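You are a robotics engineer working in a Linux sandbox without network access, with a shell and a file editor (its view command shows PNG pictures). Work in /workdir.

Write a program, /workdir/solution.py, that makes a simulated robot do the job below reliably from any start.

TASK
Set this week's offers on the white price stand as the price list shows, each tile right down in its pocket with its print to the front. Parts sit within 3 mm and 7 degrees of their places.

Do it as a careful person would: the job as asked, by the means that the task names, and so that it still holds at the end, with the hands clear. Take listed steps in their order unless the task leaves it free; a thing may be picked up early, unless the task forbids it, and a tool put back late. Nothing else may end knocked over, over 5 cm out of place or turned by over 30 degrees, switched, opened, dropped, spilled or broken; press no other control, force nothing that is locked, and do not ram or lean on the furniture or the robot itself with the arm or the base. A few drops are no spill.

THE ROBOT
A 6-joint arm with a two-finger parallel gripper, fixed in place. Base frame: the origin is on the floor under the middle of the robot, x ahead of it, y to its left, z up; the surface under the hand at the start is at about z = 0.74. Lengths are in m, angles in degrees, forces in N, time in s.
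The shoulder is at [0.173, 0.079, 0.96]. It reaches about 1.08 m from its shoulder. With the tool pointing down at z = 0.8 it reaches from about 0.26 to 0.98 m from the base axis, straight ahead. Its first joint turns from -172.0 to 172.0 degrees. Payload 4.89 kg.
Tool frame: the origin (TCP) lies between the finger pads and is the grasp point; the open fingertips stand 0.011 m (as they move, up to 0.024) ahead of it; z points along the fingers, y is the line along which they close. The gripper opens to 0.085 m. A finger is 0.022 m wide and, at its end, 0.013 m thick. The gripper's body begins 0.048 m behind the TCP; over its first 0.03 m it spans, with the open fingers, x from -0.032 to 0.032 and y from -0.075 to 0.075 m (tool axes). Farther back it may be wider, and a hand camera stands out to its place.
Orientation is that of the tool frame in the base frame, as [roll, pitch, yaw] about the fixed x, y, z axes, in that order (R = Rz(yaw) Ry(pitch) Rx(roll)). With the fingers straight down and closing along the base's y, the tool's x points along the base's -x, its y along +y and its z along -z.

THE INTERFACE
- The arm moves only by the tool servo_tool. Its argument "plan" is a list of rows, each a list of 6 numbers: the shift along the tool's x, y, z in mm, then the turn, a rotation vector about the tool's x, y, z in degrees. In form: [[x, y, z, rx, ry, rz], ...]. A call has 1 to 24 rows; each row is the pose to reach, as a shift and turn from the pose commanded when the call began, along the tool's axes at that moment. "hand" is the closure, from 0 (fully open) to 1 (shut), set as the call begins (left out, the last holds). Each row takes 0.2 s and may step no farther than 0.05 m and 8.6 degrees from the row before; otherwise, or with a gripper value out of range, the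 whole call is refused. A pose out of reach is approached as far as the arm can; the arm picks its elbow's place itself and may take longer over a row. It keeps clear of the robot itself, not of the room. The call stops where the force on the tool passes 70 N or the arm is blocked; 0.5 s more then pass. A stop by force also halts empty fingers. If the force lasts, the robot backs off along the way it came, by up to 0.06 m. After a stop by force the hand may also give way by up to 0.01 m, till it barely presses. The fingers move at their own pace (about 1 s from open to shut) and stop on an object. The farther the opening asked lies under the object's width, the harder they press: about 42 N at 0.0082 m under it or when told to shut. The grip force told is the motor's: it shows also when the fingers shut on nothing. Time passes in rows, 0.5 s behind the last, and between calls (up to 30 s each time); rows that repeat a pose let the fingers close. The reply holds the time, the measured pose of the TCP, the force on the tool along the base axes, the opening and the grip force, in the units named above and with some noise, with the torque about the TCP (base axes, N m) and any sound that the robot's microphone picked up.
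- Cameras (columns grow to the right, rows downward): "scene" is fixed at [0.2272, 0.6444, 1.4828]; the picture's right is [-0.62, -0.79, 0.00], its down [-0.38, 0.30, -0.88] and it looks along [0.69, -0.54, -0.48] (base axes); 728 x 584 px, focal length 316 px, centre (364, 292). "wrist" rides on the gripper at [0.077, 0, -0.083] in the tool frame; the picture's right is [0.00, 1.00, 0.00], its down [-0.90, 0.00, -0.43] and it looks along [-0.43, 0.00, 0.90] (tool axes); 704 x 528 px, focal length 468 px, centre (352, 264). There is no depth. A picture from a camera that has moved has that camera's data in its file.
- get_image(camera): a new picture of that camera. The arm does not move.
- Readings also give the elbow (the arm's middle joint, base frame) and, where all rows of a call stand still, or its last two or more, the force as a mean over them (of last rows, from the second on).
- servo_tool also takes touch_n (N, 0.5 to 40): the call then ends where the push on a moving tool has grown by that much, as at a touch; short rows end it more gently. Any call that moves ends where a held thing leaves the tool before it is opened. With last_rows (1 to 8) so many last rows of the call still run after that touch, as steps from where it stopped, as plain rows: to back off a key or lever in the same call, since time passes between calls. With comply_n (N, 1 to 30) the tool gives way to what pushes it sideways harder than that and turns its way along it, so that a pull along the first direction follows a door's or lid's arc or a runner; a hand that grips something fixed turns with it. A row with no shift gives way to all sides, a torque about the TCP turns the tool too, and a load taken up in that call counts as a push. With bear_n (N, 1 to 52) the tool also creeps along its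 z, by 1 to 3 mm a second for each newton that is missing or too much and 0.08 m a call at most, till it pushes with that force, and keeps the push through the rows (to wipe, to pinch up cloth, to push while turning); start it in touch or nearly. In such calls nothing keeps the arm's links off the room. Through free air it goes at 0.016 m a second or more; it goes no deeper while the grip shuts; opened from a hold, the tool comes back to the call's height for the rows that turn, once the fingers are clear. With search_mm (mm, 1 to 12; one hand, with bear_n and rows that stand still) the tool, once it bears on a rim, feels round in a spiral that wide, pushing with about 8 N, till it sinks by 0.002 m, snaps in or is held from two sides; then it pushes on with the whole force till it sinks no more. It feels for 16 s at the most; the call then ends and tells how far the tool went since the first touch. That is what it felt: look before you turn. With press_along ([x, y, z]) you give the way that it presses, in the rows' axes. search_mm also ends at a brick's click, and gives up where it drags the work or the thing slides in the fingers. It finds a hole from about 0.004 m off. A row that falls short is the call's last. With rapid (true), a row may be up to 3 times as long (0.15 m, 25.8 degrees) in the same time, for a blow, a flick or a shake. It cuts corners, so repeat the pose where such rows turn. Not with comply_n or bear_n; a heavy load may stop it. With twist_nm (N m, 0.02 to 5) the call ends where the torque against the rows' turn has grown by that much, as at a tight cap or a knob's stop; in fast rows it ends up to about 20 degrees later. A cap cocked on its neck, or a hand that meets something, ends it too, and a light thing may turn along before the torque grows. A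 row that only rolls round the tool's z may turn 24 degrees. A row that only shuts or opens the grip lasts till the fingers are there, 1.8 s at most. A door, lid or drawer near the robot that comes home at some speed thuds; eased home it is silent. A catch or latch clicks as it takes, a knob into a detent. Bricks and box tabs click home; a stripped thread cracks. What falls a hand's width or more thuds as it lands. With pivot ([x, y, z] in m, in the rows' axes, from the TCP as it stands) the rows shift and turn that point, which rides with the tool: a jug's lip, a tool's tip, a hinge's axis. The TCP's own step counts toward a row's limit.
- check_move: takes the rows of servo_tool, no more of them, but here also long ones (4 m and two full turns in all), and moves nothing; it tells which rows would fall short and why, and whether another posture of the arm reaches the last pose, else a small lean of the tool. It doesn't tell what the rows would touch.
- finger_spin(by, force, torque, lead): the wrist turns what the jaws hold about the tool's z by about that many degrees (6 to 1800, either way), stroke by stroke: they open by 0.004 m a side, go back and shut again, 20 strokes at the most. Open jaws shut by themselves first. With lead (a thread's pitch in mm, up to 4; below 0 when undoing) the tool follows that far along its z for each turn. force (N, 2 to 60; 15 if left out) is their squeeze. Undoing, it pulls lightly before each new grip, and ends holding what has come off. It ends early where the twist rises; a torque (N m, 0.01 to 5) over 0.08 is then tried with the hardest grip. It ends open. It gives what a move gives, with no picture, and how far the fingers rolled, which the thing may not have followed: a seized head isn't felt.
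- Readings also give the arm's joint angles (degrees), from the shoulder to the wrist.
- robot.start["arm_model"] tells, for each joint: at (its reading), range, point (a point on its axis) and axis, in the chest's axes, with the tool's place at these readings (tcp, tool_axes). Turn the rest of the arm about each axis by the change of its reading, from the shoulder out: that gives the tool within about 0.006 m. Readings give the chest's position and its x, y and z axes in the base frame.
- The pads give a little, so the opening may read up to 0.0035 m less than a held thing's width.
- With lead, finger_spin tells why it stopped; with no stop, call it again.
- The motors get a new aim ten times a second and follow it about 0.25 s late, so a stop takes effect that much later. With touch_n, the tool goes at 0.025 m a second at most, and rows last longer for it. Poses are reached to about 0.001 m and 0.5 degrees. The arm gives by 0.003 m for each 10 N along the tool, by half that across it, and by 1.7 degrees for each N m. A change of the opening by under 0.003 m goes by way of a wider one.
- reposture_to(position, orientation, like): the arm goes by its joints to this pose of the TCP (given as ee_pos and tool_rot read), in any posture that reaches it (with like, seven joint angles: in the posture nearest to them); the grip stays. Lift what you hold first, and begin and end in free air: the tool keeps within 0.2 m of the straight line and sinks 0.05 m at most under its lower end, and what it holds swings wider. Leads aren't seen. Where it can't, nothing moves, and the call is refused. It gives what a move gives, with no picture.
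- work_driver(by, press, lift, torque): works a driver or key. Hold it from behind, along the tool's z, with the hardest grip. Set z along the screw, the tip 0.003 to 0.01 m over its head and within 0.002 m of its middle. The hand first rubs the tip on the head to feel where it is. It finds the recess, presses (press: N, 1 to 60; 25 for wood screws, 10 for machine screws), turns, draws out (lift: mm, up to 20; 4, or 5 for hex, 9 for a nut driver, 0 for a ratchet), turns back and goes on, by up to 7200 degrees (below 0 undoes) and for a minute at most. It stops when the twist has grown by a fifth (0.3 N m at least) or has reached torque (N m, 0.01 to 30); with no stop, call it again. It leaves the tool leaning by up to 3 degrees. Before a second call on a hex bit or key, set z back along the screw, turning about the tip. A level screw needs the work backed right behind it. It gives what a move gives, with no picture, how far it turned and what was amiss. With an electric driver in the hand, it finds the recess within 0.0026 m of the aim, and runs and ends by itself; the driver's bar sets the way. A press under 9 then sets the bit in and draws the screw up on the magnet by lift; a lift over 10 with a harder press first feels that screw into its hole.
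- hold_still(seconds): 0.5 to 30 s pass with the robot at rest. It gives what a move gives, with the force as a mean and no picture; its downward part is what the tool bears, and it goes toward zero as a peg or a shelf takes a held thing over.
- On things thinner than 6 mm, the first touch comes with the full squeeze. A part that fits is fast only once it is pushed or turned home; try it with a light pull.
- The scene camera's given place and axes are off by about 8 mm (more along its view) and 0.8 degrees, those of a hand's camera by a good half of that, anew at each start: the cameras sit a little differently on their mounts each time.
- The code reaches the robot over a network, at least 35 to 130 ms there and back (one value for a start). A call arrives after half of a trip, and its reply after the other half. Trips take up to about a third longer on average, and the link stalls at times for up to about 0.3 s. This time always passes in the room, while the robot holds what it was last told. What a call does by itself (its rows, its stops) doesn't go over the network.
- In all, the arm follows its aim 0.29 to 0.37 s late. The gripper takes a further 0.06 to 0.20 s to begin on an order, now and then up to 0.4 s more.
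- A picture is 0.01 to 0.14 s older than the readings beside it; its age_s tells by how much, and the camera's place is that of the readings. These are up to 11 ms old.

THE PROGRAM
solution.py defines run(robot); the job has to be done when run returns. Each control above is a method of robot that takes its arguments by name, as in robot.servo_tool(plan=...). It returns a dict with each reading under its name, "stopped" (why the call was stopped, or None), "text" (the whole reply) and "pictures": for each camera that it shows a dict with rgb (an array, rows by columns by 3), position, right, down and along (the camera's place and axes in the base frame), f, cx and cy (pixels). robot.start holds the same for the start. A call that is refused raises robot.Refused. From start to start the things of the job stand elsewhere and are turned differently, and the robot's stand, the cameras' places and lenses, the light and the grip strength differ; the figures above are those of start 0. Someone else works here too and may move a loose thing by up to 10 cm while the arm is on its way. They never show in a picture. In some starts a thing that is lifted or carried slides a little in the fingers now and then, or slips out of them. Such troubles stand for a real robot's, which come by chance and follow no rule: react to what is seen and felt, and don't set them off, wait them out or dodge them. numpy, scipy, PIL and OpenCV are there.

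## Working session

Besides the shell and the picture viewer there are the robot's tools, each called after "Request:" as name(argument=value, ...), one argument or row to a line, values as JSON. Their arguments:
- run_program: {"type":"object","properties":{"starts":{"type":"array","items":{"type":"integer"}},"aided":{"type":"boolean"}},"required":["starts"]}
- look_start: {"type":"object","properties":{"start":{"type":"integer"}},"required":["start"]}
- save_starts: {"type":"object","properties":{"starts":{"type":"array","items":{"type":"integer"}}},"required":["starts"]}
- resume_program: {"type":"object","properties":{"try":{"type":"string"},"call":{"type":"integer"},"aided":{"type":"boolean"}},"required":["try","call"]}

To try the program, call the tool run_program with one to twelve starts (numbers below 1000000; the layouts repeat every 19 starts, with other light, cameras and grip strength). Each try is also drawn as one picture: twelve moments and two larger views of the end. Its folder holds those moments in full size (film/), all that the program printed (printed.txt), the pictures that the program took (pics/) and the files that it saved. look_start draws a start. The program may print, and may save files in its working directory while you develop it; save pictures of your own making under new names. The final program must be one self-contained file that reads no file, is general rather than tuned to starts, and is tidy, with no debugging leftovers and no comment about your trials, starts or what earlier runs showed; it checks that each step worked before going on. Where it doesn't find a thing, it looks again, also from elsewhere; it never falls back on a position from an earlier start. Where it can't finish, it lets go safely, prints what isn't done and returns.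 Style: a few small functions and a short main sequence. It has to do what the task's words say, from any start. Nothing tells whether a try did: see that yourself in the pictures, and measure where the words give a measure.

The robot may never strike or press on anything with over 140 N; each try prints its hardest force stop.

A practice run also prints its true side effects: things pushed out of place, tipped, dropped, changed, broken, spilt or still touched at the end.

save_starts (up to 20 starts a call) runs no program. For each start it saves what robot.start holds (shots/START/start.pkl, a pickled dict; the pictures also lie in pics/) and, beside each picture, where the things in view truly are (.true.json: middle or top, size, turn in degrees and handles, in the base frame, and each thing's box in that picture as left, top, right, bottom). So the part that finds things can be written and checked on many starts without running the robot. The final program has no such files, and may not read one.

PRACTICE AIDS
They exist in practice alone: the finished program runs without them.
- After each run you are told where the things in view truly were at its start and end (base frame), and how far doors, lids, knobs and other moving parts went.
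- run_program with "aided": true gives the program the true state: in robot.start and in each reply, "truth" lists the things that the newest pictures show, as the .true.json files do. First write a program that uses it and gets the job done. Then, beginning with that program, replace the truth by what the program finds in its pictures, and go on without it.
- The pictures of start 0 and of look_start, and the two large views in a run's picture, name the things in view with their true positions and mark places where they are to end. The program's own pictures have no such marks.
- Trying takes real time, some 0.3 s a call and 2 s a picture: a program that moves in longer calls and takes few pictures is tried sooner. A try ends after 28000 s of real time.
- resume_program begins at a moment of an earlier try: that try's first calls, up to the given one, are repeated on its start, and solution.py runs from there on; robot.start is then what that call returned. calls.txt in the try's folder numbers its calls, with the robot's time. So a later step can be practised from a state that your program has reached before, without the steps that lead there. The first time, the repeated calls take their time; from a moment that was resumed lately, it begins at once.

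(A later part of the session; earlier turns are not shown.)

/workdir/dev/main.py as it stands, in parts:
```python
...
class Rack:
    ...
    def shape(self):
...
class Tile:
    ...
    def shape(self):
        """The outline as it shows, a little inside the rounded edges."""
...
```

Request:
run_program(
  starts=[18,19,24,25],
)

```text
start 18: the program ran to its end; ended at 628 s after 382 calls; force stops 0; side effects: none; picture: runs/016_start18/film.png
truly, at the start (base frame, m): price stand middle [0.564, -0.167, 0.816], turned -82.0 degrees; six cans nameplate middle [0.536, 0.202, 0.822], turned -93.0 degrees; number one tile middle [0.676, -0.464, 0.822], turned -100.0 degrees; number two tile middle [0.602, -0.588, 0.78], turned -100.0 degrees; number nine tile middle [0.684, -0.42, 0.822], turned -100.0 degrees; mint water nameplate middle [0.486, 0.205, 0.78], turned -93.0 degrees; number three tile middle [0.626, -0.455, 0.78], turned -100.0 degrees; number eight tile middle [0.667, -0.509, 0.822], turned -100.0 degrees; green tea nameplate middle [0.531, 0.092, 0.822], turned -93.0 degrees; number four tile middle [0.659, -0.553, 0.822], turned -100.0 degrees; number five tile middle [0.61, -0.544, 0.78], turned -100.0 degrees; offer header middle [0.583, 0.145, 0.869], turned -93.0 degrees; number seven tile middle [0.634, -0.411, 0.78], turned -100.0 degrees; number zero tile middle [0.618, -0.5, 0.78], turned -100.0 degrees; price list middle [0.894, -0.384, 0.953], turned -90.0 degrees; digit holder middle [0.654, -0.506, 0.774], turned -100.0 degrees
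truly, at the end (base frame, m): price stand middle [0.564, -0.167, 0.816], turned -82.0 degrees; six cans nameplate middle [0.466, -0.094, 0.78], turned -82.0 degrees; number one tile middle [0.478, -0.171, 0.78], turned -82.0 degrees; number two tile middle [0.484, -0.213, 0.78], turned -82.0 degrees; number nine tile middle [0.493, -0.268, 0.78], turned -82.0 degrees; mint water nameplate middle [0.516, -0.087, 0.822], turned -82.0 degrees; number three tile middle [0.534, -0.205, 0.822], turned -82.0 degrees; number eight tile middle [0.542, -0.26, 0.822], turned -82.0 degrees; green tea nameplate middle [0.565, -0.079, 0.864], turned -82.0 degrees; number four tile middle [0.583, -0.198, 0.864], turned -82.0 degrees; number five tile middle [0.591, -0.253, 0.864], turned -82.0 degrees; offer header middle [0.627, -0.157, 0.911], turned -82.0 degrees; jasmine tea nameplate middle [0.481, 0.095, 0.78], turned -93.0 degrees; name holder middle [0.544, 0.147, 0.795], turned -93.0 degrees; number seven tile middle [0.634, -0.411, 0.78], turned -100.0 degrees

start 19: the program ran to its end; ended at 665 s after 388 calls; force stops 0; side effects: none; picture: runs/016_start19/film.png
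truly, at the start (base frame, m): price stand middle [0.628, -0.218, 0.816], turned -95.0 degrees; six cans nameplate middle [0.575, 0.134, 0.822], turned -87.0 degrees; number one tile middle [0.582, -0.515, 0.822], turned -104.0 degrees; number two tile middle [0.5, -0.633, 0.78], turned -104.0 degrees; number nine tile middle [0.593, -0.471, 0.822], turned -104.0 degrees; mint water nameplate middle [0.525, 0.131, 0.78], turned -87.0 degrees; number three tile middle [0.533, -0.502, 0.78], turned -104.0 degrees; number eight tile middle [0.57, -0.558, 0.822], turned -104.0 degrees; green tea nameplate middle [0.581, 0.024, 0.822], turned -87.0 degrees; number four tile middle [0.559, -0.602, 0.822], turned -104.0 degrees; number five tile middle [0.511, -0.59, 0.78], turned -104.0 degrees; offer header middle [0.628, 0.082, 0.869], turned -87.0 degrees; jasmine tea nameplate middle [0.531, 0.021, 0.78], turned -87.0 degrees; name holder middle [0.589, 0.08, 0.795], turned -87.0 degrees; thumb nut middle [0.558, 0.305, 0.747], turned 90.0 degrees
truly, at the end (base frame, m): price stand middle [0.628, -0.218, 0.816], turned -95.0 degrees; six cans nameplate middle [0.55, -0.124, 0.78], turned -95.0 degrees; number one tile middle [0.543, -0.202, 0.78], turned -95.0 degrees; number two tile middle [0.539, -0.244, 0.78], turned -95.0 degrees; number nine tile middle [0.533, -0.3, 0.78], turned -95.0 degrees; mint water nameplate middle [0.599, -0.129, 0.822], turned -95.0 degrees; number three tile middle [0.588, -0.249, 0.822], turned -95.0 degrees; number eight tile middle [0.584, -0.305, 0.822], turned -95.0 degrees; green tea nameplate middle [0.649, -0.134, 0.864], turned -95.0 degrees; number four tile middle [0.638, -0.253, 0.864], turned -95.0 degrees; number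 five tile middle [0.633, -0.309, 0.864], turned -95.0 degrees; offer header middle [0.691, -0.224, 0.911], turned -95.0 degrees; jasmine tea nameplate middle [0.531, 0.021, 0.78], turned -87.0 degrees; name holder middle [0.589, 0.08, 0.795], turned -87.0 degrees; price list middle [0.895, -0.412, 0.953], turned -90.0 degrees; number seven tile middle [0.544, -0.459, 0.78], turned -104.0 degrees

start 24: the program ran to its end; ended at 756 s after 452 calls; force stops 0; side effects: none; picture: runs/016_start24/film.png
truly, at the start (base frame, m): price stand middle [0.596, -0.164, 0.816], turned -93.0 degrees; six cans nameplate middle [0.561, 0.189, 0.822], turned -96.0 degrees; number one tile middle [0.728, -0.474, 0.822], turned -98.0 degrees; number two tile middle [0.66, -0.601, 0.78], turned -98.0 degrees; number nine tile middle [0.734, -0.429, 0.822], turned -98.0 degrees; mint water nameplate middle [0.512, 0.194, 0.78], turned -96.0 degrees; number three tile middle [0.678, -0.468, 0.78], turned -98.0 degrees; number eight tile middle [0.722, -0.519, 0.822], turned -98.0 degrees; green tea nameplate middle [0.55, 0.079, 0.822], turned -96.0 degrees; number four tile middle [0.716, -0.563, 0.822], turned -98.0 degrees; number five tile middle [0.666, -0.557, 0.78], turned -98.0 degrees; offer header middle [0.606, 0.129, 0.869], turned -96.0 degrees; jasmine tea nameplate middle [0.501, 0.084, 0.78], turned -96.0 degrees; name holder middle [0.567, 0.133, 0.795], turned -96.0 degrees
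truly, at the end (base frame, m): price stand middle [0.596, -0.164, 0.816], turned -93.0 degrees; six cans nameplate middle [0.515, -0.073, 0.78], turned -93.0 degrees; number one tile middle [0.51, -0.151, 0.78], turned -93.0 degrees; number two tile middle [0.508, -0.193, 0.78], turned -93.0 degrees; number nine tile middle [0.505, -0.249, 0.78], turned -93.0 degrees; mint water nameplate middle [0.565, -0.076, 0.822], turned -93.0 degrees; number three tile middle [0.558, -0.196, 0.822], turned -93.0 degrees; number eight tile middle [0.555, -0.252, 0.822], turned -93.0 degrees; green tea nameplate middle [0.615, -0.079, 0.864], turned -93.0 degrees; number four tile middle [0.608, -0.198, 0.864], turned -93.0 degrees; number five tile middle [0.605, -0.255, 0.864], turned -93.0 degrees; offer header middle [0.66, -0.167, 0.911], turned -93.0 degrees; jasmine tea nameplate middle [0.501, 0.084, 0.78], turned -96.0 degrees; name holder middle [0.567, 0.133, 0.795], turned -96.0 degrees; number seven tile middle [0.684, -0.423, 0.78], turned -98.0 degrees

start 25: the program ran to its end; ended at 698 s after 434 calls; force stops 0; side effects: none; picture: runs/016_start25/film.png
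truly, at the start (base frame, m): price stand middle [0.539, -0.176, 0.816], turned -95.0 degrees; six cans nameplate middle [0.434, 0.167, 0.822], turned -86.0 degrees; number one tile middle [0.589, -0.448, 0.822], turned -118.0 degrees; number two tile middle [0.482, -0.544, 0.78], turned -118.0 degrees; number nine tile middle [0.61, -0.408, 0.822], turned -118.0 degrees; mint water nameplate middle [0.384, 0.164, 0.78], turned -86.0 degrees; number three tile middle [0.545, -0.425, 0.78], turned -118.0 degrees; number eight tile middle [0.569, -0.488, 0.822], turned -118.0 degrees; green tea nameplate middle [0.441, 0.057, 0.822], turned -86.0 degrees; number four tile middle [0.548, -0.528, 0.822], turned -118.0 degrees; number five tile middle [0.503, -0.505, 0.78], turned -118.0 degrees; offer header middle [0.487, 0.115, 0.869], turned -86.0 degrees; number six tile middle [0.527, -0.568, 0.822], turned -118.0 degrees; number zero tile middle [0.524, -0.465, 0.78], turned -118.0 degrees; number seven tile middle [0.566, -0.385, 0.78], turned -118.0 degrees
truly, at the end (base frame, m): price stand middle [0.54, -0.176, 0.816], turned -95.0 degrees; six cans nameplate middle [0.461, -0.083, 0.78], turned -95.0 degrees; number one tile middle [0.455, -0.16, 0.78], turned -95.0 degrees; number two tile middle [0.451, -0.202, 0.78], turned -95.0 degrees; number nine tile middle [0.447, -0.258, 0.78], turned -95.0 degrees; mint water nameplate middle [0.511, -0.087, 0.822], turned -95.0 degrees; number three tile middle [0.501, -0.206, 0.822], turned -95.0 degrees; number eight tile middle [0.496, -0.262, 0.822], turned -95.0 degrees; green tea nameplate middle [0.561, -0.091, 0.864], turned -95.0 degrees; number four tile middle [0.551, -0.21, 0.864], turned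 -95.0 degrees; number five tile middle [0.546, -0.267, 0.864], turned -95.0 degrees; offer header middle [0.604, -0.181, 0.911], turned -95.0 degrees; name holder middle [0.448, 0.113, 0.795], turned -86.0 degrees; jasmine tea nameplate middle [0.391, 0.054, 0.78], turned -86.0 degrees; price list middle [0.797, -0.37, 0.953], turned -90.0 degrees; number seven tile middle [0.566, -0.385, 0.78], turned -118.0 degrees
```

```bash
cd /workdir/runs; grep -h TEXT 016*/out.txt | head -2; grep -h "FEEL" 016*/out.txt | grep -v "\[\]" | cut -c1-200; python3 - <<'E'
import numpy as np,glob
np.set_printoptions(precision=2,suppress=True,linewidth=160)
A=[]
for f in sorted(glob.glob('016*/out.txt')):
    v=np.array([[float(x) for x in l.split()[1:]] for l in open(f) if l.startswith('CENTRE')]); A.append(v)
    print(f[:11],len(v),v[:,1:11].mean(0),v[:,1:9].std(0)); print('   floor',np.array([[float(x) for x in l.split()[1:]] for l in open(f) if l.startswith('FLOOR')]).T.round(1).tolist())
A=np.vstack(A)
for w in (34,96,170): v=A[A[:,0]==w]; print(w,v[:,1:11].mean(0),v[:,1:9].std(0))
E
```

```text
TEXT  in row 8: the force on the tool changed by as much as was asked; the commanded pose now lies on the row's line, as far along as the tool got
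TEXT  in row 14: the force on the tool changed by as much as was asked; the commanded pose now lies on the row's line, as far along as the tool got
FEEL [[-0.6, 0.1, 13.5], [-0.6, 0.7, 11.2]]
FEEL [[-0.2, 0.8, 8.1]]
FEEL [[-0.5, 0.7, 13.0], [-0.6, 0.7, 13.2], '|', [-0.9, 0.7, 13.6], '|']
FEEL [[-0.6, -0.4, 10.9]]
FEEL [[-0.0, 0.5, 11.4], [0.0, 1.0, 11.4], '|']
FEEL [[-0.3, -0.3, 11.0]]
FEEL [[-0.4, 0.6, 11.0], [-0.8, 0.4, 10.6]]
FEEL [[-0.5, 0.1, 11.9], [-0.5, -0.1, 11.8], '|']
FEEL [[-0.3, 0.3, 8.9]]
FEEL [[1.7, 0.3, 13.6], [3.3, 0.2, 13.8], '|']
FEEL [[0.4, 0.1, 9.0]]
FEEL [[1.0, 0.2, 15.7], '|', [-0.6, 0.1, 14.7], '|', [-0.2, -0.5, 15.2], '|', [2.9, -0.3, 16.1], '|', [0.1, 0.7, 15.3], '|', [-0.1, -0.3, 14.9], '|', [1.6, 2.3, 16.7], '|', [2.4, -0.5, 15.5], '|']
FEEL [[0.5, -0.0, 11.5], [0.5, 0.1, 11.3], '|']
FEEL [[0.1, -0.8, 13.3], [0.9, -1.5, 14.2], '|', [-0.4, -0.4, 12.1], [0.2, -0.6, 12.9], '|', [0.7, 0.1, 14.1], '|', [2.2, 0.1, 14.4], '|', [0.1, -0.1, 12.9], [1.1, -0.6, 14.4], '|', [0.3, -1.3, 13.3],
FEEL [[-0.5, -0.2, 12.6]]
FEEL [[0.0, -0.7, 11.8]]
FEEL [[0.4, -0.6, 12.4], [0.5, -0.5, 12.6], '|', [-0.4, -0.5, 12.5]]
FEEL [[0.6, -0.5, 12.7], [1.3, -0.2, 13.1], '|', [-0.4, -0.6, 12.8]]
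FEEL [[0.2, -0.5, 12.6], [0.3, -0.3, 12.8], '|', [-0.6, -0.5, 7.6]]
FEEL [[-0.2, -0.7, 10.9]]
FEEL [[0.3, -0.7, 12.7], [0.1, -0.9, 9.2]]
FEEL [[-0.8, -0.5, 12.5], [-1.0, -0.4, 12.7], '|', [-0.8, -0.4, 12.4], [-0.2, -0.8, 11.9], [-0.2, -0.9, 11.6]]
FEEL [[0.0, -1.0, 14.8], '|', [-1.2, -0.7, 14.0], '|', [0.1, -0.4, 15.1], '|', [-0.2, -1.0, 14.6], '|', [-0.8, -0.8, 14.0], '|', [-0.7, -1.9, 11.2]]
016_start18 11 [0.29 0.63 0.37 0.52 0.06 1.03 0.26 0.95 0.73 0.76] [0.32 0.23 0.41 0.19 0.36 0.24 0.47 0.23]
   floor [[0.1, 1.6, 3.3, 4.5, 0.0, 0.2, -0.1, -0.1, -0.1, 0.1, -0.3], [-0.8, 0.8, -3.0, 0.8, 0.4, -1.5, 0.3, 1.3, -0.3, 0.6, 1.1]]
016_start19 11 [-0.31  0.32 -0.37  0.33 -0.45  0.08 -0.52  0.17  1.13  1.18] [0.6  0.23 0.55 0.27 0.61 0.35 0.54 0.35]
   floor [[-0.1, 1.8, -0.1, -0.4, -0.1, 5.0, 2.9, 8.5, -0.1, 0.1, -0.1], [-2.1, -0.8, -0.1, -0.4, -0.6, -0.6, -0.1, -3.8, -0.1, -3.2, -0.1]]
016_start24 11 [ 0.01  0.34  0.11  0.42 -0.2  -0.06 -0.13  0.08  0.66  0.76] [0.25 0.14 0.31 0.16 0.42 0.14 0.51 0.14]
   floor [[0.1, 0.1, -0.2, -0.1, 0.0, 1.8, 0.1, -0.0, 0.0, 0.0, 0.3], [-1.6, -2.2, -3.4, -0.7, -0.5, -4.1, -0.6, 2.7, -0.2, -0.3, 1.1]]
016_start25 11 [-0.04 -0.55 -0.04 -0.72 -0.05 -0.88 -0.04 -1.08  0.72  0.81] [0.4  0.2  0.41 0.26 0.4  0.21 0.4  0.22]
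   floor [[-0.1, -0.3, -0.2, 0.1, 3.0, -0.1, 0.2, -0.1, 0.3, 0.1, -0.1], [0.4, 0.3, 0.3, 0.6, 0.3, 0.6, 0.8, -0.7, 1.1, -0.2, 2.4]]
34 [ 0.03  0.2   0.06  0.19 -0.04  0.01 -0.02  0.05  0.73  0.79] [0.44 0.42 0.47 0.47 0.45 0.67 0.51 0.72]
96 [-0.03  0.19  0.04  0.04 -0.26  0.09 -0.12 -0.03  0.75  0.71] [0.47 0.53 0.52 0.65 0.47 0.78 0.54 0.86]
170 [-0.27  0.09 -0.36  0.09 -0.67  0.1  -0.73  0.08  1.6   2.01] [0.51 0.69 0.51 0.64 0.46 0.9  0.51 0.79]
```

```bash
cd /workdir; ls runs/016_start18/film | head -20; python3 - <<'E'
import cv2,glob,numpy as np
f=sorted(glob.glob('runs/016_start18/film/*'))
ims=[cv2.imread(x) for x in f]; print([i.shape for i in ims][:3], ims[-1].shape)
cv2.imwrite('pics/a.png',np.hstack([cv2.resize(ims[i],None,fx=760/ims[i].shape[1],fy=760/ims[i].shape[1]) for i in (1,9)]))
E
```

```text
00_0s.png
01_37s.png
02_66s.png
03_99s.png
04_128s.png
05_164s.png
06_205s.png
07_256s.png
08_316s.png
09_414s.png
10_513s.png
11_628s.png
[(400, 640, 3), (400, 640, 3), (400, 640, 3)] (400, 640, 3)
```

View /workdir/pics/a.png

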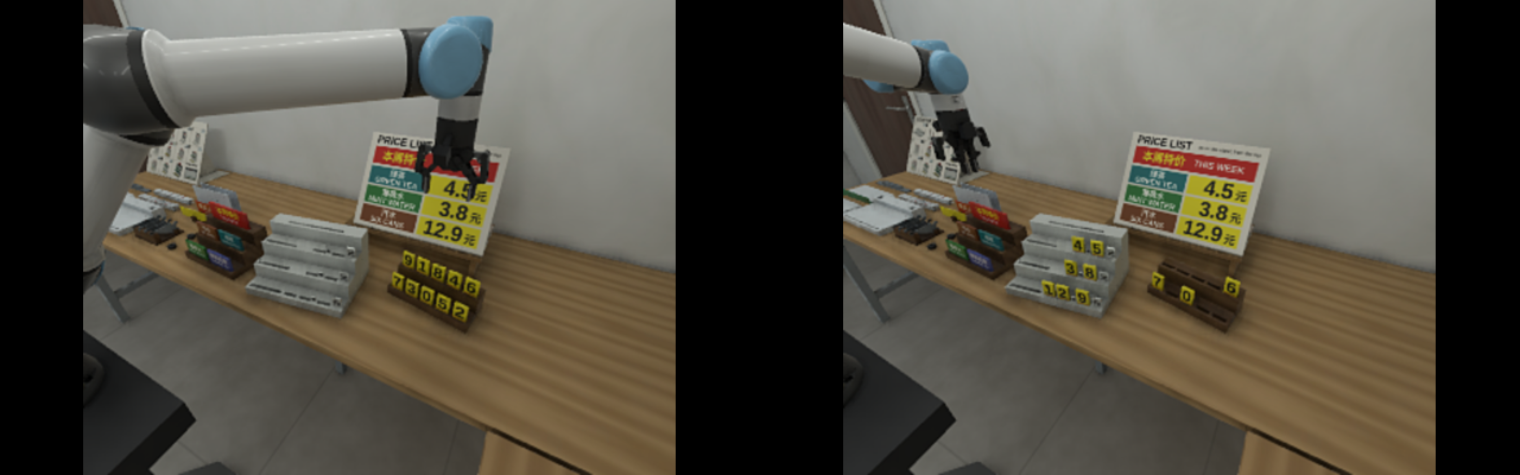

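```bash
cd /workdir; ls; ls dev runs; cat dev/main.py
```

```text
dev
pics
runs
shots
solution.py
start0
summ.py
dev:
aided1.py
aided2.py
base.py
core.py
exp1.py
exp2.py
geo.py
logs.py
main.py
mk_holds.py
mont.py
rect.py
say.py
t1.py
t10.py
t11.py
t12.py
t2.py
t3.py
t4.py
t5.py
t6.py
t7.py
t8.py
t9.py
wrap.py

runs:
002_start4
003_start13
004_start0
005_start0
005_start1
005_start14
006_start0
007_start3
008_start0
008_start2
008_start4
009_start13
010_start0
011_start1
012_start1
012_start10
012_start3
012_start5
012_start6
012_start7
012_start8
012_start9
013_start11
013_start12
014_start12
014_start15
014_start16
014_start17
014_start18
014_start19
014_start20
014_start21
014_start22
014_start23
014_start24
014_start25
015_start16
015_start24
016_start18
016_start19
016_start24
016_start25
"""Sets the offers of the price list on the white stand. Lengths are in mm, angles in degrees.

Racks and tiles have frames with x to the right as seen from the front, y to the back and z up.
"""
import cv2
import numpy as np
from numpy.linalg import inv, norm
from scipy import fft
from scipy.optimize import least_squares, linear_sum_assignment
from scipy.spatial.transform import Rotation

TABLE_Z, TRAVEL_Z = 740.0, 1030.0
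TREAD, RISE, FIRST_RISE = 50.0, 42.0, 26.0
POCKET_BACK, POCKET_DEPTH, THICK = 14.0, 14.0, 8.0
DIGIT, PLATE, HEADER = (34.0, 56.0), (96.0, 56.0), (170.0, 66.0)
GRIP_DEPTH = 22.0


class Trouble(Exception):
    """A step did not work."""


# Geometry

def frame(position=(0, 0, 0), turn=(0, 0, 0)):
    pose = np.eye(4)
    pose[:3, :3] = Rotation.from_rotvec(turn, degrees=True).as_matrix()
    pose[:3, 3] = position
    return pose


def apply(pose, points):
    return np.asarray(points) @ pose[:3, :3].T + pose[:3, 3]


def offset(a, b):
    """Shift and rotation vector that lead from pose a to pose b, in a's axes."""
    d = inv(a) @ b
    return np.r_[d[:3, 3], Rotation.from_matrix(d[:3, :3]).as_rotvec(degrees=True)]


def raised(pose, by):
    return frame((0, 0, by)) @ pose


def aloft(pose):
    return raised(pose, TRAVEL_Z - pose[2, 3])


def downward(position, heading, tilt=0):
    return frame(position, (0, 0, heading)) @ frame(turn=(180, 0, 0)) @ frame(turn=(0, -tilt, 0))


def rim(x0, x1, y0, y1, z):
    corners = [(x0, y0, z), (x1, y0, z), (x1, y1, z), (x0, y1, z)]
    return list(zip(corners, corners[1:] + corners[:1]))


def sample(edges, pitch):
    """Points along the edges, with the edges' directions."""
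    points, tangents = [], []
    for a, b in np.array(edges, float):
        length = norm(b - a)
        steps = np.linspace(2, length - 2, max(2, int(length / pitch)))
        points.append(a + np.outer(steps, b - a) / length)
        tangents.append(np.tile((b - a) / length, (len(steps), 1)))
    return np.vstack(points), np.vstack(tangents)


def hidden(eye, points, solids):
    """Which points lie behind one of the solids, each a pose with a list of boxes."""
    result = np.zeros(len(points), bool)
    for pose, boxes in solids:
        boxes, origin = np.array(boxes, float)[:, None], apply(inv(pose), eye)
        ray = apply(inv(pose), points) - origin + 1e-9
        t0, t1 = (boxes[..., 0, :] + 0.3 - origin) / ray, (boxes[..., 1, :] - 0.3 - origin) / ray
        near, far = np.minimum(t0, t1).max(2), np.maximum(t0, t1).min(2)
        result |= ((near < far) & (near < 1) & (far > 0)).any(0)
    return result


# Models

def fingertip(opening):
    return 24 - 13 * (opening / 85) ** 2


def finger_boxes(opening):
    w, tip = opening / 2, fingertip(opening)
    left = [((-12, w, -60), (12, w + 19, tip + 2)), ((-18, w, -60), (18, w + 38, tip - 33)), ((-22, w, -70), (22, 78, tip - 48))]
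    return left + [((a[0], -b[1], a[2]), (b[0], -a[1], b[2])) for a, b in left]


class Rack:
    """A stepped block with pockets. A pocket is (step, x, size of its tile)."""

    def __init__(self, name, half_width, steps, pockets, full):
        self.name, self.half_width, self.steps, self.pockets = name, half_width, steps, pockets
        self.filled = set(pockets) if full else set()
        self.pose = None

    def foot(self, pocket):
        step, x, _ = pocket
        return np.array([x, (step - self.steps / 2) * TREAD + POCKET_BACK, FIRST_RISE + step * RISE - POCKET_DEPTH])

    def seat(self, pocket):
        return self.pose @ frame(self.foot(pocket))

    def shape(self):
        edges, boxes, w = [], [], self.half_width
        for step in range(self.steps):
            y, z, last = (step - self.steps / 2) * TREAD, FIRST_RISE + step * RISE, step == self.steps - 1
            boxes.append(((-w, y, 0), (w, y + TREAD, z)))
            edges += [edge for i, edge in enumerate(rim(-w, w, y, y + TREAD, z)) if i != 2 or last]
            edges += [((x, y, max(0, z - RISE)), (x, y, z)) for x in (-w, w)]
            if last:
                edges += [((x, y + TREAD, 0), (x, y + TREAD, z)) for x in (-w, w)]
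            elif self.name == 'stand':  # the fixed decimal point and currency sign
                boxes += [((57, y + 12, z), (67, y + 16, z + 14)), ((115, y + 12, z), (140, y + 16, z + 32))]
        for pocket in self.pockets:
            (x, y, z), (width, height) = self.foot(pocket), pocket[2]
            x0, x1, y0, y1 = x - width / 2, x + width / 2, y - THICK / 2, y + THICK / 2
            if pocket in self.filled:
                boxes.append(((x0, y0, z), (x1, y1, z + height)))
                top = rim(x0, x1, y0, y1, z + height)
                edges += top + [(a, (*a[:2], z + POCKET_DEPTH)) for a, _ in top]
            elif self.name == 'stand':
                edges += rim(x0 - 1.1, x1 + 1.1, y0 - 1.1, y1 + 1.1, z + POCKET_DEPTH)
        return (*sample(edges, 3), boxes)


def make_racks():
    line = ((-86.5, PLATE), (33.5, DIGIT), (89.5, DIGIT))
    stand = [(3, 0, HEADER), (0, -8.5, DIGIT)] + [(step, x, size) for step in range(3) for x, size in line]
    digits = [(step, x, DIGIT) for step in range(2) for x in range(-90, 91, 45)]
    names = [(2, 0, HEADER)] + [(step, x, PLATE) for step in range(2) for x in (-55, 55)]
    return (Rack('stand', 143.5, 4, stand, False), Rack('digit holder', 116, 2, digits, True),
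            Rack('name holder', 114, 3, names, True))


class Tile:
    """A tile with its print as first seen, the pocket where it stands and the one where it belongs."""

    def __init__(self, rack, pocket, shot):
        self.rack, self.pocket, self.size, self.goal = rack, pocket, pocket[2], None
        self.face = shot.face(rack.seat(pocket), self.size)
        self.colour = np.median(self.face, axis=(0, 1))

    def __str__(self):
        kind = {DIGIT: 'digit', PLATE: 'nameplate', HEADER: 'header'}[self.size]
        return f'the {kind} for step {self.goal[0] + 1}, {self.goal[1]:+.0f} mm from the middle'

    def shape(self):
        """The outline as it shows, a little inside the rounded edges."""
        x, y, z0, z1 = self.size[0] / 2 - 0.2, THICK / 2 - 0.13, 0.2, self.size[1] - 0.2
        top, bottom = rim(-x, x, -y, y, z1), rim(-x, x, -y, y, z0)
        short = sample((top + bottom)[1::2], 0.7)
        long = sample((top + bottom)[::2] + [(a[0], b[0]) for a, b in zip(top, bottom)], 4)
        return np.vstack([short[0], long[0]]), np.vstack([short[1], long[1]]), [((-x, -y, z0), (x, y, z1))]


# Pictures

def camera_frame(picture):
    pose = frame(np.array(picture['position']) * 1000)
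    pose[:3, :3] = Rotation.from_matrix(np.column_stack([picture[k] for k in ('right', 'down', 'along')])).as_matrix()
    return pose


class Shot:
    """A picture of the hand camera, with the tool's pose and the solids that block the view."""

    def __init__(self, picture, tool, mount, blinds):
        self.rgb = cv2.GaussianBlur(picture['rgb'].astype('f4'), (0, 0), 0.6)
        self.f, self.centre = picture['f'], np.array([picture['cx'], picture['cy']]) - 0.5
        self.tool, self.mount, self.blinds = tool, mount, blinds

    @property
    def eye(self):
        return apply(self.tool, self.mount[:3, 3])

    def project(self, points):
        q = apply(inv(self.tool @ self.mount), points)
        return q[..., :2] / np.maximum(q[..., 2:], 1) * self.f + self.centre

    def sees(self, points, solids=()):
        q = self.project(points)
        inside = (q > 6).all(1) & (q < np.array(self.rgb.shape[1::-1]) - 7).all(1)
        return inside & ~hidden(self.eye, points, [*self.blinds, *solids])

    def colours(self, pixels):
        return cv2.remap(self.rgb, pixels.astype('f4'), None, cv2.INTER_CUBIC, borderMode=cv2.BORDER_REPLICATE)

    def face(self, pose, size):
        """The printed part of a tile, seen square on."""
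        x, z = np.meshgrid(np.arange(2 - size[0] / 2, size[0] / 2 - 2, 0.4), np.arange(size[1] - 2, POCKET_DEPTH + 1, -0.4))
        return self.colours(self.project(apply(pose, np.dstack([x, np.full_like(x, -THICK / 2), z]))))

    def edges(self, pose, shape, radius, solids):
        """Model points, the picture's edges near them, their normals, and how many points should show."""
        points, tangents, boxes = shape
        keep = self.sees(apply(pose, points), [(pose, boxes), *solids])
        points, q = points[keep], self.project(apply(pose, points[keep]))
        if not keep.any():
            return points, q, q, 0
        t = self.project(apply(pose, points + tangents[keep])) - q
        t /= norm(t, axis=1, keepdims=True) + 1e-9
        n, s = t[:, ::-1] * [1, -1], np.arange(-radius - 1.5, radius + 1.6, 0.5)
        profile = np.mean([self.colours((q + t * k)[:, None] + n[:, None] * s[:, None]) for k in (-1.5, -0.5, 0.5, 1.5)], 0)
        slope, s = norm(profile[:, 2:] - profile[:, :-2], axis=2), s[2:-2]
        a, b, c = slope[:, :-2], slope[:, 1:-1], slope[:, 2:]
        peaks = np.sqrt(b) * ((b > a) & (b >= c) & (b > 3)) * np.exp(-0.5 * (s / radius) ** 2)
        best = np.arange(len(q)), peaks.argmax(1)
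        shift = s[best[1]] + 0.25 * (a - c)[best] / np.minimum((a - 2 * b + c)[best], -1e-6)
        found = peaks[best] > 0
        return points[found], (q + n * shift[:, None])[found], n[found], len(q)


def fit(shots, shape, place, start, slack, radii, solids=()):
    """The numbers x that lay the shape at place(x) on the pictures' edges, and the share of it that fits."""
    def misses(x):
        pose = place(x)
        return np.concatenate([((shot.project(apply(pose, p)) - q) * n).sum(1) for shot, (p, q, n, _) in zip(shots, matches)])

    def costs(x):
        scaled = misses(x) * 4 / radius
        return np.r_[np.sign(scaled) * np.sqrt(np.log1p(scaled ** 2)) * radius / 4, x / slack]

    x = np.array(start, float)
    for radius in radii:
        matches = [shot.edges(place(x), shape, radius, solids) for shot in shots]
        if len(misses(x)) < 15:
            return x, 0.0
        x = least_squares(costs, x, max_nfev=12).x
    return x, (abs(misses(x)) < 0.8).sum() / sum(match[3] for match in matches)


def fit_rack(rack, shots, guess, radii=(5, 3, 2)):
    def place(x):
        return guess @ frame((x[0], x[1], 0), (0, 0, x[2]))
    x, quality = fit(shots, rack.shape(), place, np.zeros(3), 100, radii)
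    return place(x), quality


def fit_tile(tile, shots, guess, pivot, starts, slack, solids=(), radii=(4, 2, 2)):
    def place(x):
        return guess @ frame(pivot + x[:3], x[3:]) @ frame(-np.array(pivot))
    x, quality = max((fit(shots, tile.shape(), place, x, slack, radii, solids) for x in starts), key=lambda f: f[1])
    return place(x), quality


def edge_map(shots, corner, cells, cell, z):
    """Spectrum of the pictures' edge directions, mapped onto the level plane at height z."""
    grid = np.dstack([*(np.indices(cells) * cell + np.reshape(corner, (2, 1, 1))), np.full(cells, z)])
    total, count = 0, 1e-6
    for shot in shots:
        soft = np.sqrt(cv2.GaussianBlur(shot.rgb, (0, 0), 1))
        dx, dy = np.gradient(cv2.remap(soft, shot.project(grid).astype('f4'), None, cv2.INTER_LINEAR), axis=(0, 1))
        edge = ((dx + 1j * dy) ** 2).sum(2)
        seen = shot.sees(grid[::4, ::4].reshape(-1, 3)).reshape(cells[0] // 4, -1).repeat(4, 0).repeat(4, 1)
        total, count = total + seen * edge / (abs(edge) + 0.2), count + seen
    return fft.fft2(total / count)


def search_rack(rack, shots, table_z, corner=(250, -950), cells=(240, 480), cell=3.0):
    """The pose, anywhere on the table, at which the rack's level edges match best."""
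    points, tangents, boxes = rack.shape()
    keep = (tangents[:, 2] == 0) & ~hidden(np.array([0, 0, 2000]), points, [(frame(), boxes)])
    points, tangents, weights = points[keep], tangents[keep], 1 + 2 * abs(tangents[keep, 1])
    maps = {z: edge_map(shots, corner, cells, cell, table_z + z) for z in set(points[:, 2])}
    peaks = []
    for angle in range(0, 360, 3):
        turn = frame(turn=(0, 0, angle))
        at, t, score = np.rint(apply(turn, points) / cell).astype(int), apply(turn, tangents), 0
        for z, spectrum in maps.items():
            template, level = np.zeros(cells, 'c8'), points[:, 2] == z
            template[at[level, 0], at[level, 1]] = -(weights * (t[:, 0] + 1j * t[:, 1]) ** 2)[level]
            score = score + spectrum * fft.fft2(template).conj()
        score = fft.ifft2(score).real
        score = cv2.GaussianBlur(score, (0, 0), 0.7) - cv2.GaussianBlur(score, (0, 0), 3)
        x, y = np.array(np.unravel_index(score.argmax(), cells)) * cell + corner
        peaks.append((score.max(), frame((x, y, table_z)) @ turn))
    fits = []
    for score, guess in sorted(peaks, key=lambda peak: -peak[0])[:8]:
        nearest = min(shots, key=lambda shot: norm(shot.project(guess[:3, 3]) - shot.centre))
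        pose, quality = fit_rack(rack, [nearest], guess)
        fits.append((score * (quality + 0.3), pose))
    return max(fits, key=lambda f: f[0])[1]


# The arm

class Arm:
    """Keeps track of the commanded pose, of the camera's mount and of the tile in the fingers."""

    def __init__(self, robot):
        self.robot, self.state = robot, robot.start
        self.aim = self.pose
        self.mount = self.given_mount = inv(self.pose) @ camera_frame(robot.start['pictures']['wrist'])
        self.tile = self.hold = None

    @property
    def pose(self):
        pose = frame(np.array(self.state['ee_pos']) * 1000)
        pose[:3, :3] = Rotation.from_euler('xyz', self.state['tool_rot'], degrees=True).as_matrix()
        return pose

    @property
    def opening(self):
        return self.state['gripper_width'] * 1000

    def move(self, goal, step=35, **options):
        """Goes straight to the goal; tells whether it got there without a stop."""
        while True:
            way = offset(self.aim, goal)
            count = int(max(norm(way[:3]) / step, norm(way[3:]) / 8)) + 1
            rows = [way * k / count for k in range(1, count + 1)][:23]
            self.state = self.robot.servo_tool(plan=[row.tolist() for row in rows + rows[-1:]], **options)
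            done = rows[-1]
            if self.state['stopped']:
                done = done * np.clip(offset(self.aim, self.pose) @ done / (done @ done + 1e-9), 0, 1)
            self.aim = self.aim @ frame(done[:3], done[3:])
            lag = offset(self.aim, self.pose)
            if norm(lag[:3]) > 8 or norm(lag[3:]) > 2 or 'measured one' in self.state['text']:
                self.aim = self.pose
            if self.tile and self.opening < THICK - 4:
                self.tile = None
                raise Trouble('it slipped out of the fingers')
            if count <= 23 or self.state['stopped']:
                return not self.state['stopped']

    def ease(self, goal):
        """Comes down slowly on the goal, taking the arm's steady offset out of the commanded pose."""
        self.move(raised(goal, 12))
        for height in (5, 0):
            if not self.move(raised(goal, height), step=2.5, touch_n=3):
                return False
            self.aim[:3, 3] += 0.4 * (self.pose - self.aim)[:3, 3]
        return True

    def grip(self, opening):
        self.state = self.robot.servo_tool(plan=[[0] * 6] * 2, hand=1 - opening / 85)

    def shot(self):
        picture = self.robot.get_image(camera='wrist')['pictures']['wrist']
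        tool = camera_frame(picture) @ inv(self.given_mount)
        return Shot(picture, tool, self.mount, [(tool, finger_boxes(self.opening))])

    def look_at(self, target, distance, heading, tilt=0):
        goal = downward((0, 0, 0), heading, tilt)
        goal[:3, 3] = target - apply(goal @ self.mount, (0, 0, distance))
        self.move(goal)
        return self.shot()

    def look_at_front(self, rack, tilt=20):
        heading = np.degrees(np.arctan2(rack.pose[1, 0], rack.pose[0, 0])) - 90
        return self.look_at(apply(rack.pose, (0, 0, 20 * rack.steps + 20)), 260 + 25 * rack.steps, heading, tilt)

    def surveys(self):
        """Sweeps of pictures over the table, each from other places."""
        for x, shift, z in ((530, 0, 1135), (450, 130, 1180), (580, -130, 1180)):
            shots = []
            for y in sorted((-550, -220, 110), key=lambda y: y * np.sign(-220 - self.aim[1, 3])):
                self.move(downward((x, y + shift, z), 180, -10))
                shots.append(self.shot())
            yield shots


# Finding the racks

def calibrate(arm, stand):
    """Fits the stand's pose and the camera's mount to pictures from all round."""
    views = (350, 180, 15), (350, 230, 0), (310, 160, -20), (350, 110, 0), (350, 50, 0)
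    shots = [arm.look_at(apply(stand.pose, (0, 0, 90)), *view) for view in views]

    def place(x):
        for shot in shots:
            shot.mount = arm.given_mount @ frame(x[:3], x[3:6])
        return stand.pose @ frame(x[6:9], (0, 0, x[9]))
    x, quality = fit(shots, stand.shape(), place, np.zeros(10), 100, (24, 24, 14, 14, 10, 6, 4, 2, 2))
    if quality > 0.8:
        stand.pose, arm.mount = place(x), shots[0].mount
    return quality > 0.8


def find_stand(arm, stand):
    for shots in arm.surveys():
        stand.pose = search_rack(stand, shots, TABLE_Z)
        if calibrate(arm, stand):
            for shot in shots:
                shot.mount = arm.mount
            return shots
    raise Trouble('the stand was not found')


def find_rack(arm, rack, table_z, first=None):
    """Searches the table for the rack and confirms it with a picture from its front."""
    sweeps = arm.surveys()
    while shots := first or next(sweeps, None):
        first, rack.pose = None, search_rack(rack, shots, table_z)
        arm.move(raised(aloft(downward(rack.pose[:3, 3], 180)), 30))
        shot = arm.look_at_front(rack)
        rack.pose, quality = fit_rack(rack, [shot], rack.pose)
        if quality > 0.6:
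            return shot
    raise Trouble(f'the {rack.name} was not found')


def track(arm, rack, view):
    """Goes to the pose view() and measures the rack from there; searches for it if it has been moved."""
    for least in (0.45, 0.4, 0.4):
        arm.move(view())
        shot = arm.shot()
        if arm.tile:
            measure_hold(arm, shot)
        pose, quality = fit_rack(rack, [shot], rack.pose)
        if quality > least:
            rack.pose = pose
            return shot
        arm.move(aloft(arm.aim))
        find_rack(arm, rack, rack.pose[2, 3])
    raise Trouble(f'the {rack.name} could not be measured')


# Reading the list

def hsv(rgb):
    return cv2.cvtColor(np.float32(rgb).reshape(-1, 1, 3), cv2.COLOR_RGB2HSV).reshape(np.shape(rgb))


def hue_gap(a, b):
    return abs((hsv(a)[..., 0] - hsv(b)[..., 0] + 180) % 360 - 180)


def unit(patch):
    patch = np.ravel(patch) - np.mean(patch)
    return patch / (norm(patch) + 1e-9)


def glyphs(patch):
    """The tall dark marks of a patch from left to right, each as a unit vector."""
    light = patch[..., :2].mean(2)
    _, labels, boxes, _ = cv2.connectedComponentsWithStats(np.uint8(light < 0.62 * np.percentile(light, 70)))
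    marks = []
    for label in 1 + np.argsort(boxes[1:, 0]):
        x, y, w, h, _ = boxes[label]
        if 0.5 < h / len(patch) < 0.97 and w > 0.25 * h:
            mark = cv2.resize(np.float32(labels[y:y + h, x:x + w] == label), (20, 28), interpolation=cv2.INTER_AREA)
            marks.append(unit(cv2.GaussianBlur(mark, (0, 0), 1)))
    return marks


def list_lines(shot, yellow):
    """The list's lines from the bottom up: the colour behind the name, and the digits of the price."""
    rgb = np.ascontiguousarray(shot.rgb[::-1, ::-1])
    cells = (hue_gap(rgb, yellow) < 12) & (hsv(rgb)[..., 1] > 0.45) & (rgb.max(2) > 60)
    lines = []
    for contour in cv2.findContours(np.uint8(cells), cv2.RETR_EXTERNAL, cv2.CHAIN_APPROX_SIMPLE)[0]:
        hull = cv2.convexHull(contour)
        quad = cv2.approxPolyDP(hull, 0.02 * cv2.arcLength(hull, True), True)[:, 0]
        if len(quad) == 4 and cv2.contourArea(contour) > max(2000, 0.85 * cv2.contourArea(hull)):
            quad = np.float32(sorted(quad, key=lambda p: np.arctan2(*(p - quad.mean(0))[::-1])))
            square = np.float32([(330, 0), (630, 0), (630, 100), (330, 100)])
            line = cv2.warpPerspective(rgb, cv2.getPerspectiveTransform(quad, square), (630, 100))
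            if len(marks := glyphs(line[2:-2, 335:-5])) > 1:
                lines.append((quad[0, 1], np.median(line[8:-8, 50:290], axis=(0, 1)), marks))
    return [line[1:] for line in sorted(lines, key=lambda line: -line[0])]


def assign(lines, tiles, stand):
    """Gives each listed tile its pocket on the stand; tells whether the whole list was matched."""
    digits, plates, headers = ([tile for tile in tiles if tile.size == size] for size in (DIGIT, PLATE, HEADER))
    slots = [sorted(p for p in stand.pockets if p[0] == step) for step in range(stand.steps)]
    if [1 + len(marks) for _, marks in lines] != [len(row) for row in slots[:-1]]:
        return False
    unlike = np.array([[1 - max((mark @ other for other in glyphs(tile.face)), default=0) for tile in digits]
                       for _, marks in lines for mark in marks])
    gaps = np.array([[hue_gap(colour, tile.colour) for tile in plates] for colour, _ in lines])
    by_digit, by_plate = linear_sum_assignment(unlike), linear_sum_assignment(gaps)
    if unlike[by_digit].max() > 0.2 or gaps[by_plate].max() > 35:
        return False
    chosen = [digits[i] for i in by_digit[1]] + headers + [plates[i] for i in by_plate[1]]
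    for tile, pocket in zip(chosen, [p for row in slots for p in row[1:]] + slots[-1] + [row[0] for row in slots[:-1]]):
        tile.goal = pocket
    return chosen


def read_list(arm, tiles, stand):
    """The tiles that the list asks for, in the order in which the hand has room for them."""
    yellow = np.median([tile.colour for tile in tiles if tile.size == DIGIT], 0)
    for x, y in ((900, -400), (850, -250), (850, -550), (950, -100), (950, -400), (900, 150)):
        if chosen := assign(list_lines(arm.look_at(np.array([x, y, 950]), 560, 180, 30), yellow), tiles, stand):
            return chosen
    raise Trouble('the price list could not be read')


# Moving a tile

def measure_hold(arm, shot):
    """Updates the tile's pose in the fingers, and leaves the tile out of the rest of the picture."""
    starts = [(0, 0, z, 0, 0, 0) for z in (0, -3, -6, -9)]
    pose, quality = fit_tile(arm.tile, [shot], shot.tool @ arm.hold, (0, 0, 0), starts, (0.3, 1, 4, 0.01, 0.01, 0.1))
    if quality > 0.55:
        arm.hold = inv(shot.tool) @ pose
    (low, high), = arm.tile.shape()[2]
    shot.blinds.append((pose, [(np.subtract(low, 2), np.add(high, 2))]))


def top_grasp(tile):
    """The tool's pose in the tile's frame. Long tiles are held off centre, so that one end shows."""
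    return downward((0 if tile.size == DIGIT else -20, 0, tile.size[1] - GRIP_DEPTH + fingertip(THICK)), 180)


def inspect(arm, tile):
    """The pose of a tile that should stand in its pocket, from above; None if it is not seen there."""
    rack = tile.rack
    shot = track(arm, rack, lambda: aloft(rack.seat(tile.pocket) @ top_grasp(tile)))
    rack.filled.discard(tile.pocket)
    starts = [(0, 0, 0, lean, 0, 0) for lean in (0, -3, 3, -6, 6, -10, 10)]
    pose, quality = fit_tile(tile, [shot], rack.seat(tile.pocket), (0, 0, 0), starts, (0.5, 0.2, 0.2, 20, 0.1, 0.2), [(rack.pose, rack.shape()[2])])
    rack.filled.add(tile.pocket)
    return pose, quality


def pick(arm, tile):
    rack, (step, x, _) = tile.rack, tile.pocket
    crowded = any(p[0] == step + 1 and abs(p[1] - x) < p[2][0] / 2 + 40 for p in rack.filled)
    arm.grip(12.5 if crowded else 18)
    inspect(arm, tile)
    seat = rack.seat(tile.pocket)
    grasp = seat @ top_grasp(tile)
    if not (arm.ease(raised(grasp, GRIP_DEPTH + 3)) and arm.move(grasp, step=3, touch_n=3)):
        arm.move(aloft(arm.aim))
        raise Trouble('the fingers met something on the way down')
    arm.grip(0)
    x, _, z = offset(arm.pose, seat)[:3]
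    arm.tile, arm.hold = tile, frame((x, 0, z)) @ frame(turn=offset(grasp, seat)[3:])
    rack.filled.discard(tile.pocket)
    tile.rack = tile.pocket = None
    arm.move(raised(grasp, POCKET_DEPTH + 6), step=7)
    arm.move(aloft(arm.aim))


def place(arm, rack, pocket):
    def above(height, shift=(0, 0)):
        return rack.seat(pocket) @ frame((*shift, height)) @ inv(arm.hold)

    track(arm, rack, lambda: aloft(above(0)))
    for shift in ((0, 0), (0, 0), (-1.2, 0), (1.2, 0), (0, -1), (0, 1), (-2, 0), (2, 0)):
        track(arm, rack, lambda: above(62))
        arm.ease(above(POCKET_DEPTH + 4, shift))
        arm.move(above(-1.5, shift), step=2.5, touch_n=8)
        if offset(rack.seat(pocket), arm.pose @ arm.hold)[2] < 7:
            break
    tile, arm.tile = arm.tile, None
    arm.grip(13)
    tile.rack, tile.pocket = rack, pocket
    rack.filled.add(pocket)
    arm.move(raised(arm.aim, GRIP_DEPTH + 4), step=5)
    arm.move(aloft(arm.aim))
    inspect(arm, tile)


def run(robot):
    arm = Arm(robot)
    stand, *holders = make_racks()
    arm.move(raised(arm.aim, 80))
    shots, tiles = find_stand(arm, stand), []
    for rack in holders:
        shot = find_rack(arm, rack, stand.pose[2, 3], shots)
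        tiles += [Tile(rack, pocket, shot) for pocket in rack.pockets]
    for tile in read_list(arm, tiles, stand):
        try:
            pick(arm, tile)
            place(arm, stand, tile.goal)
        except Trouble as trouble:
            report(arm, tile, trouble)
```

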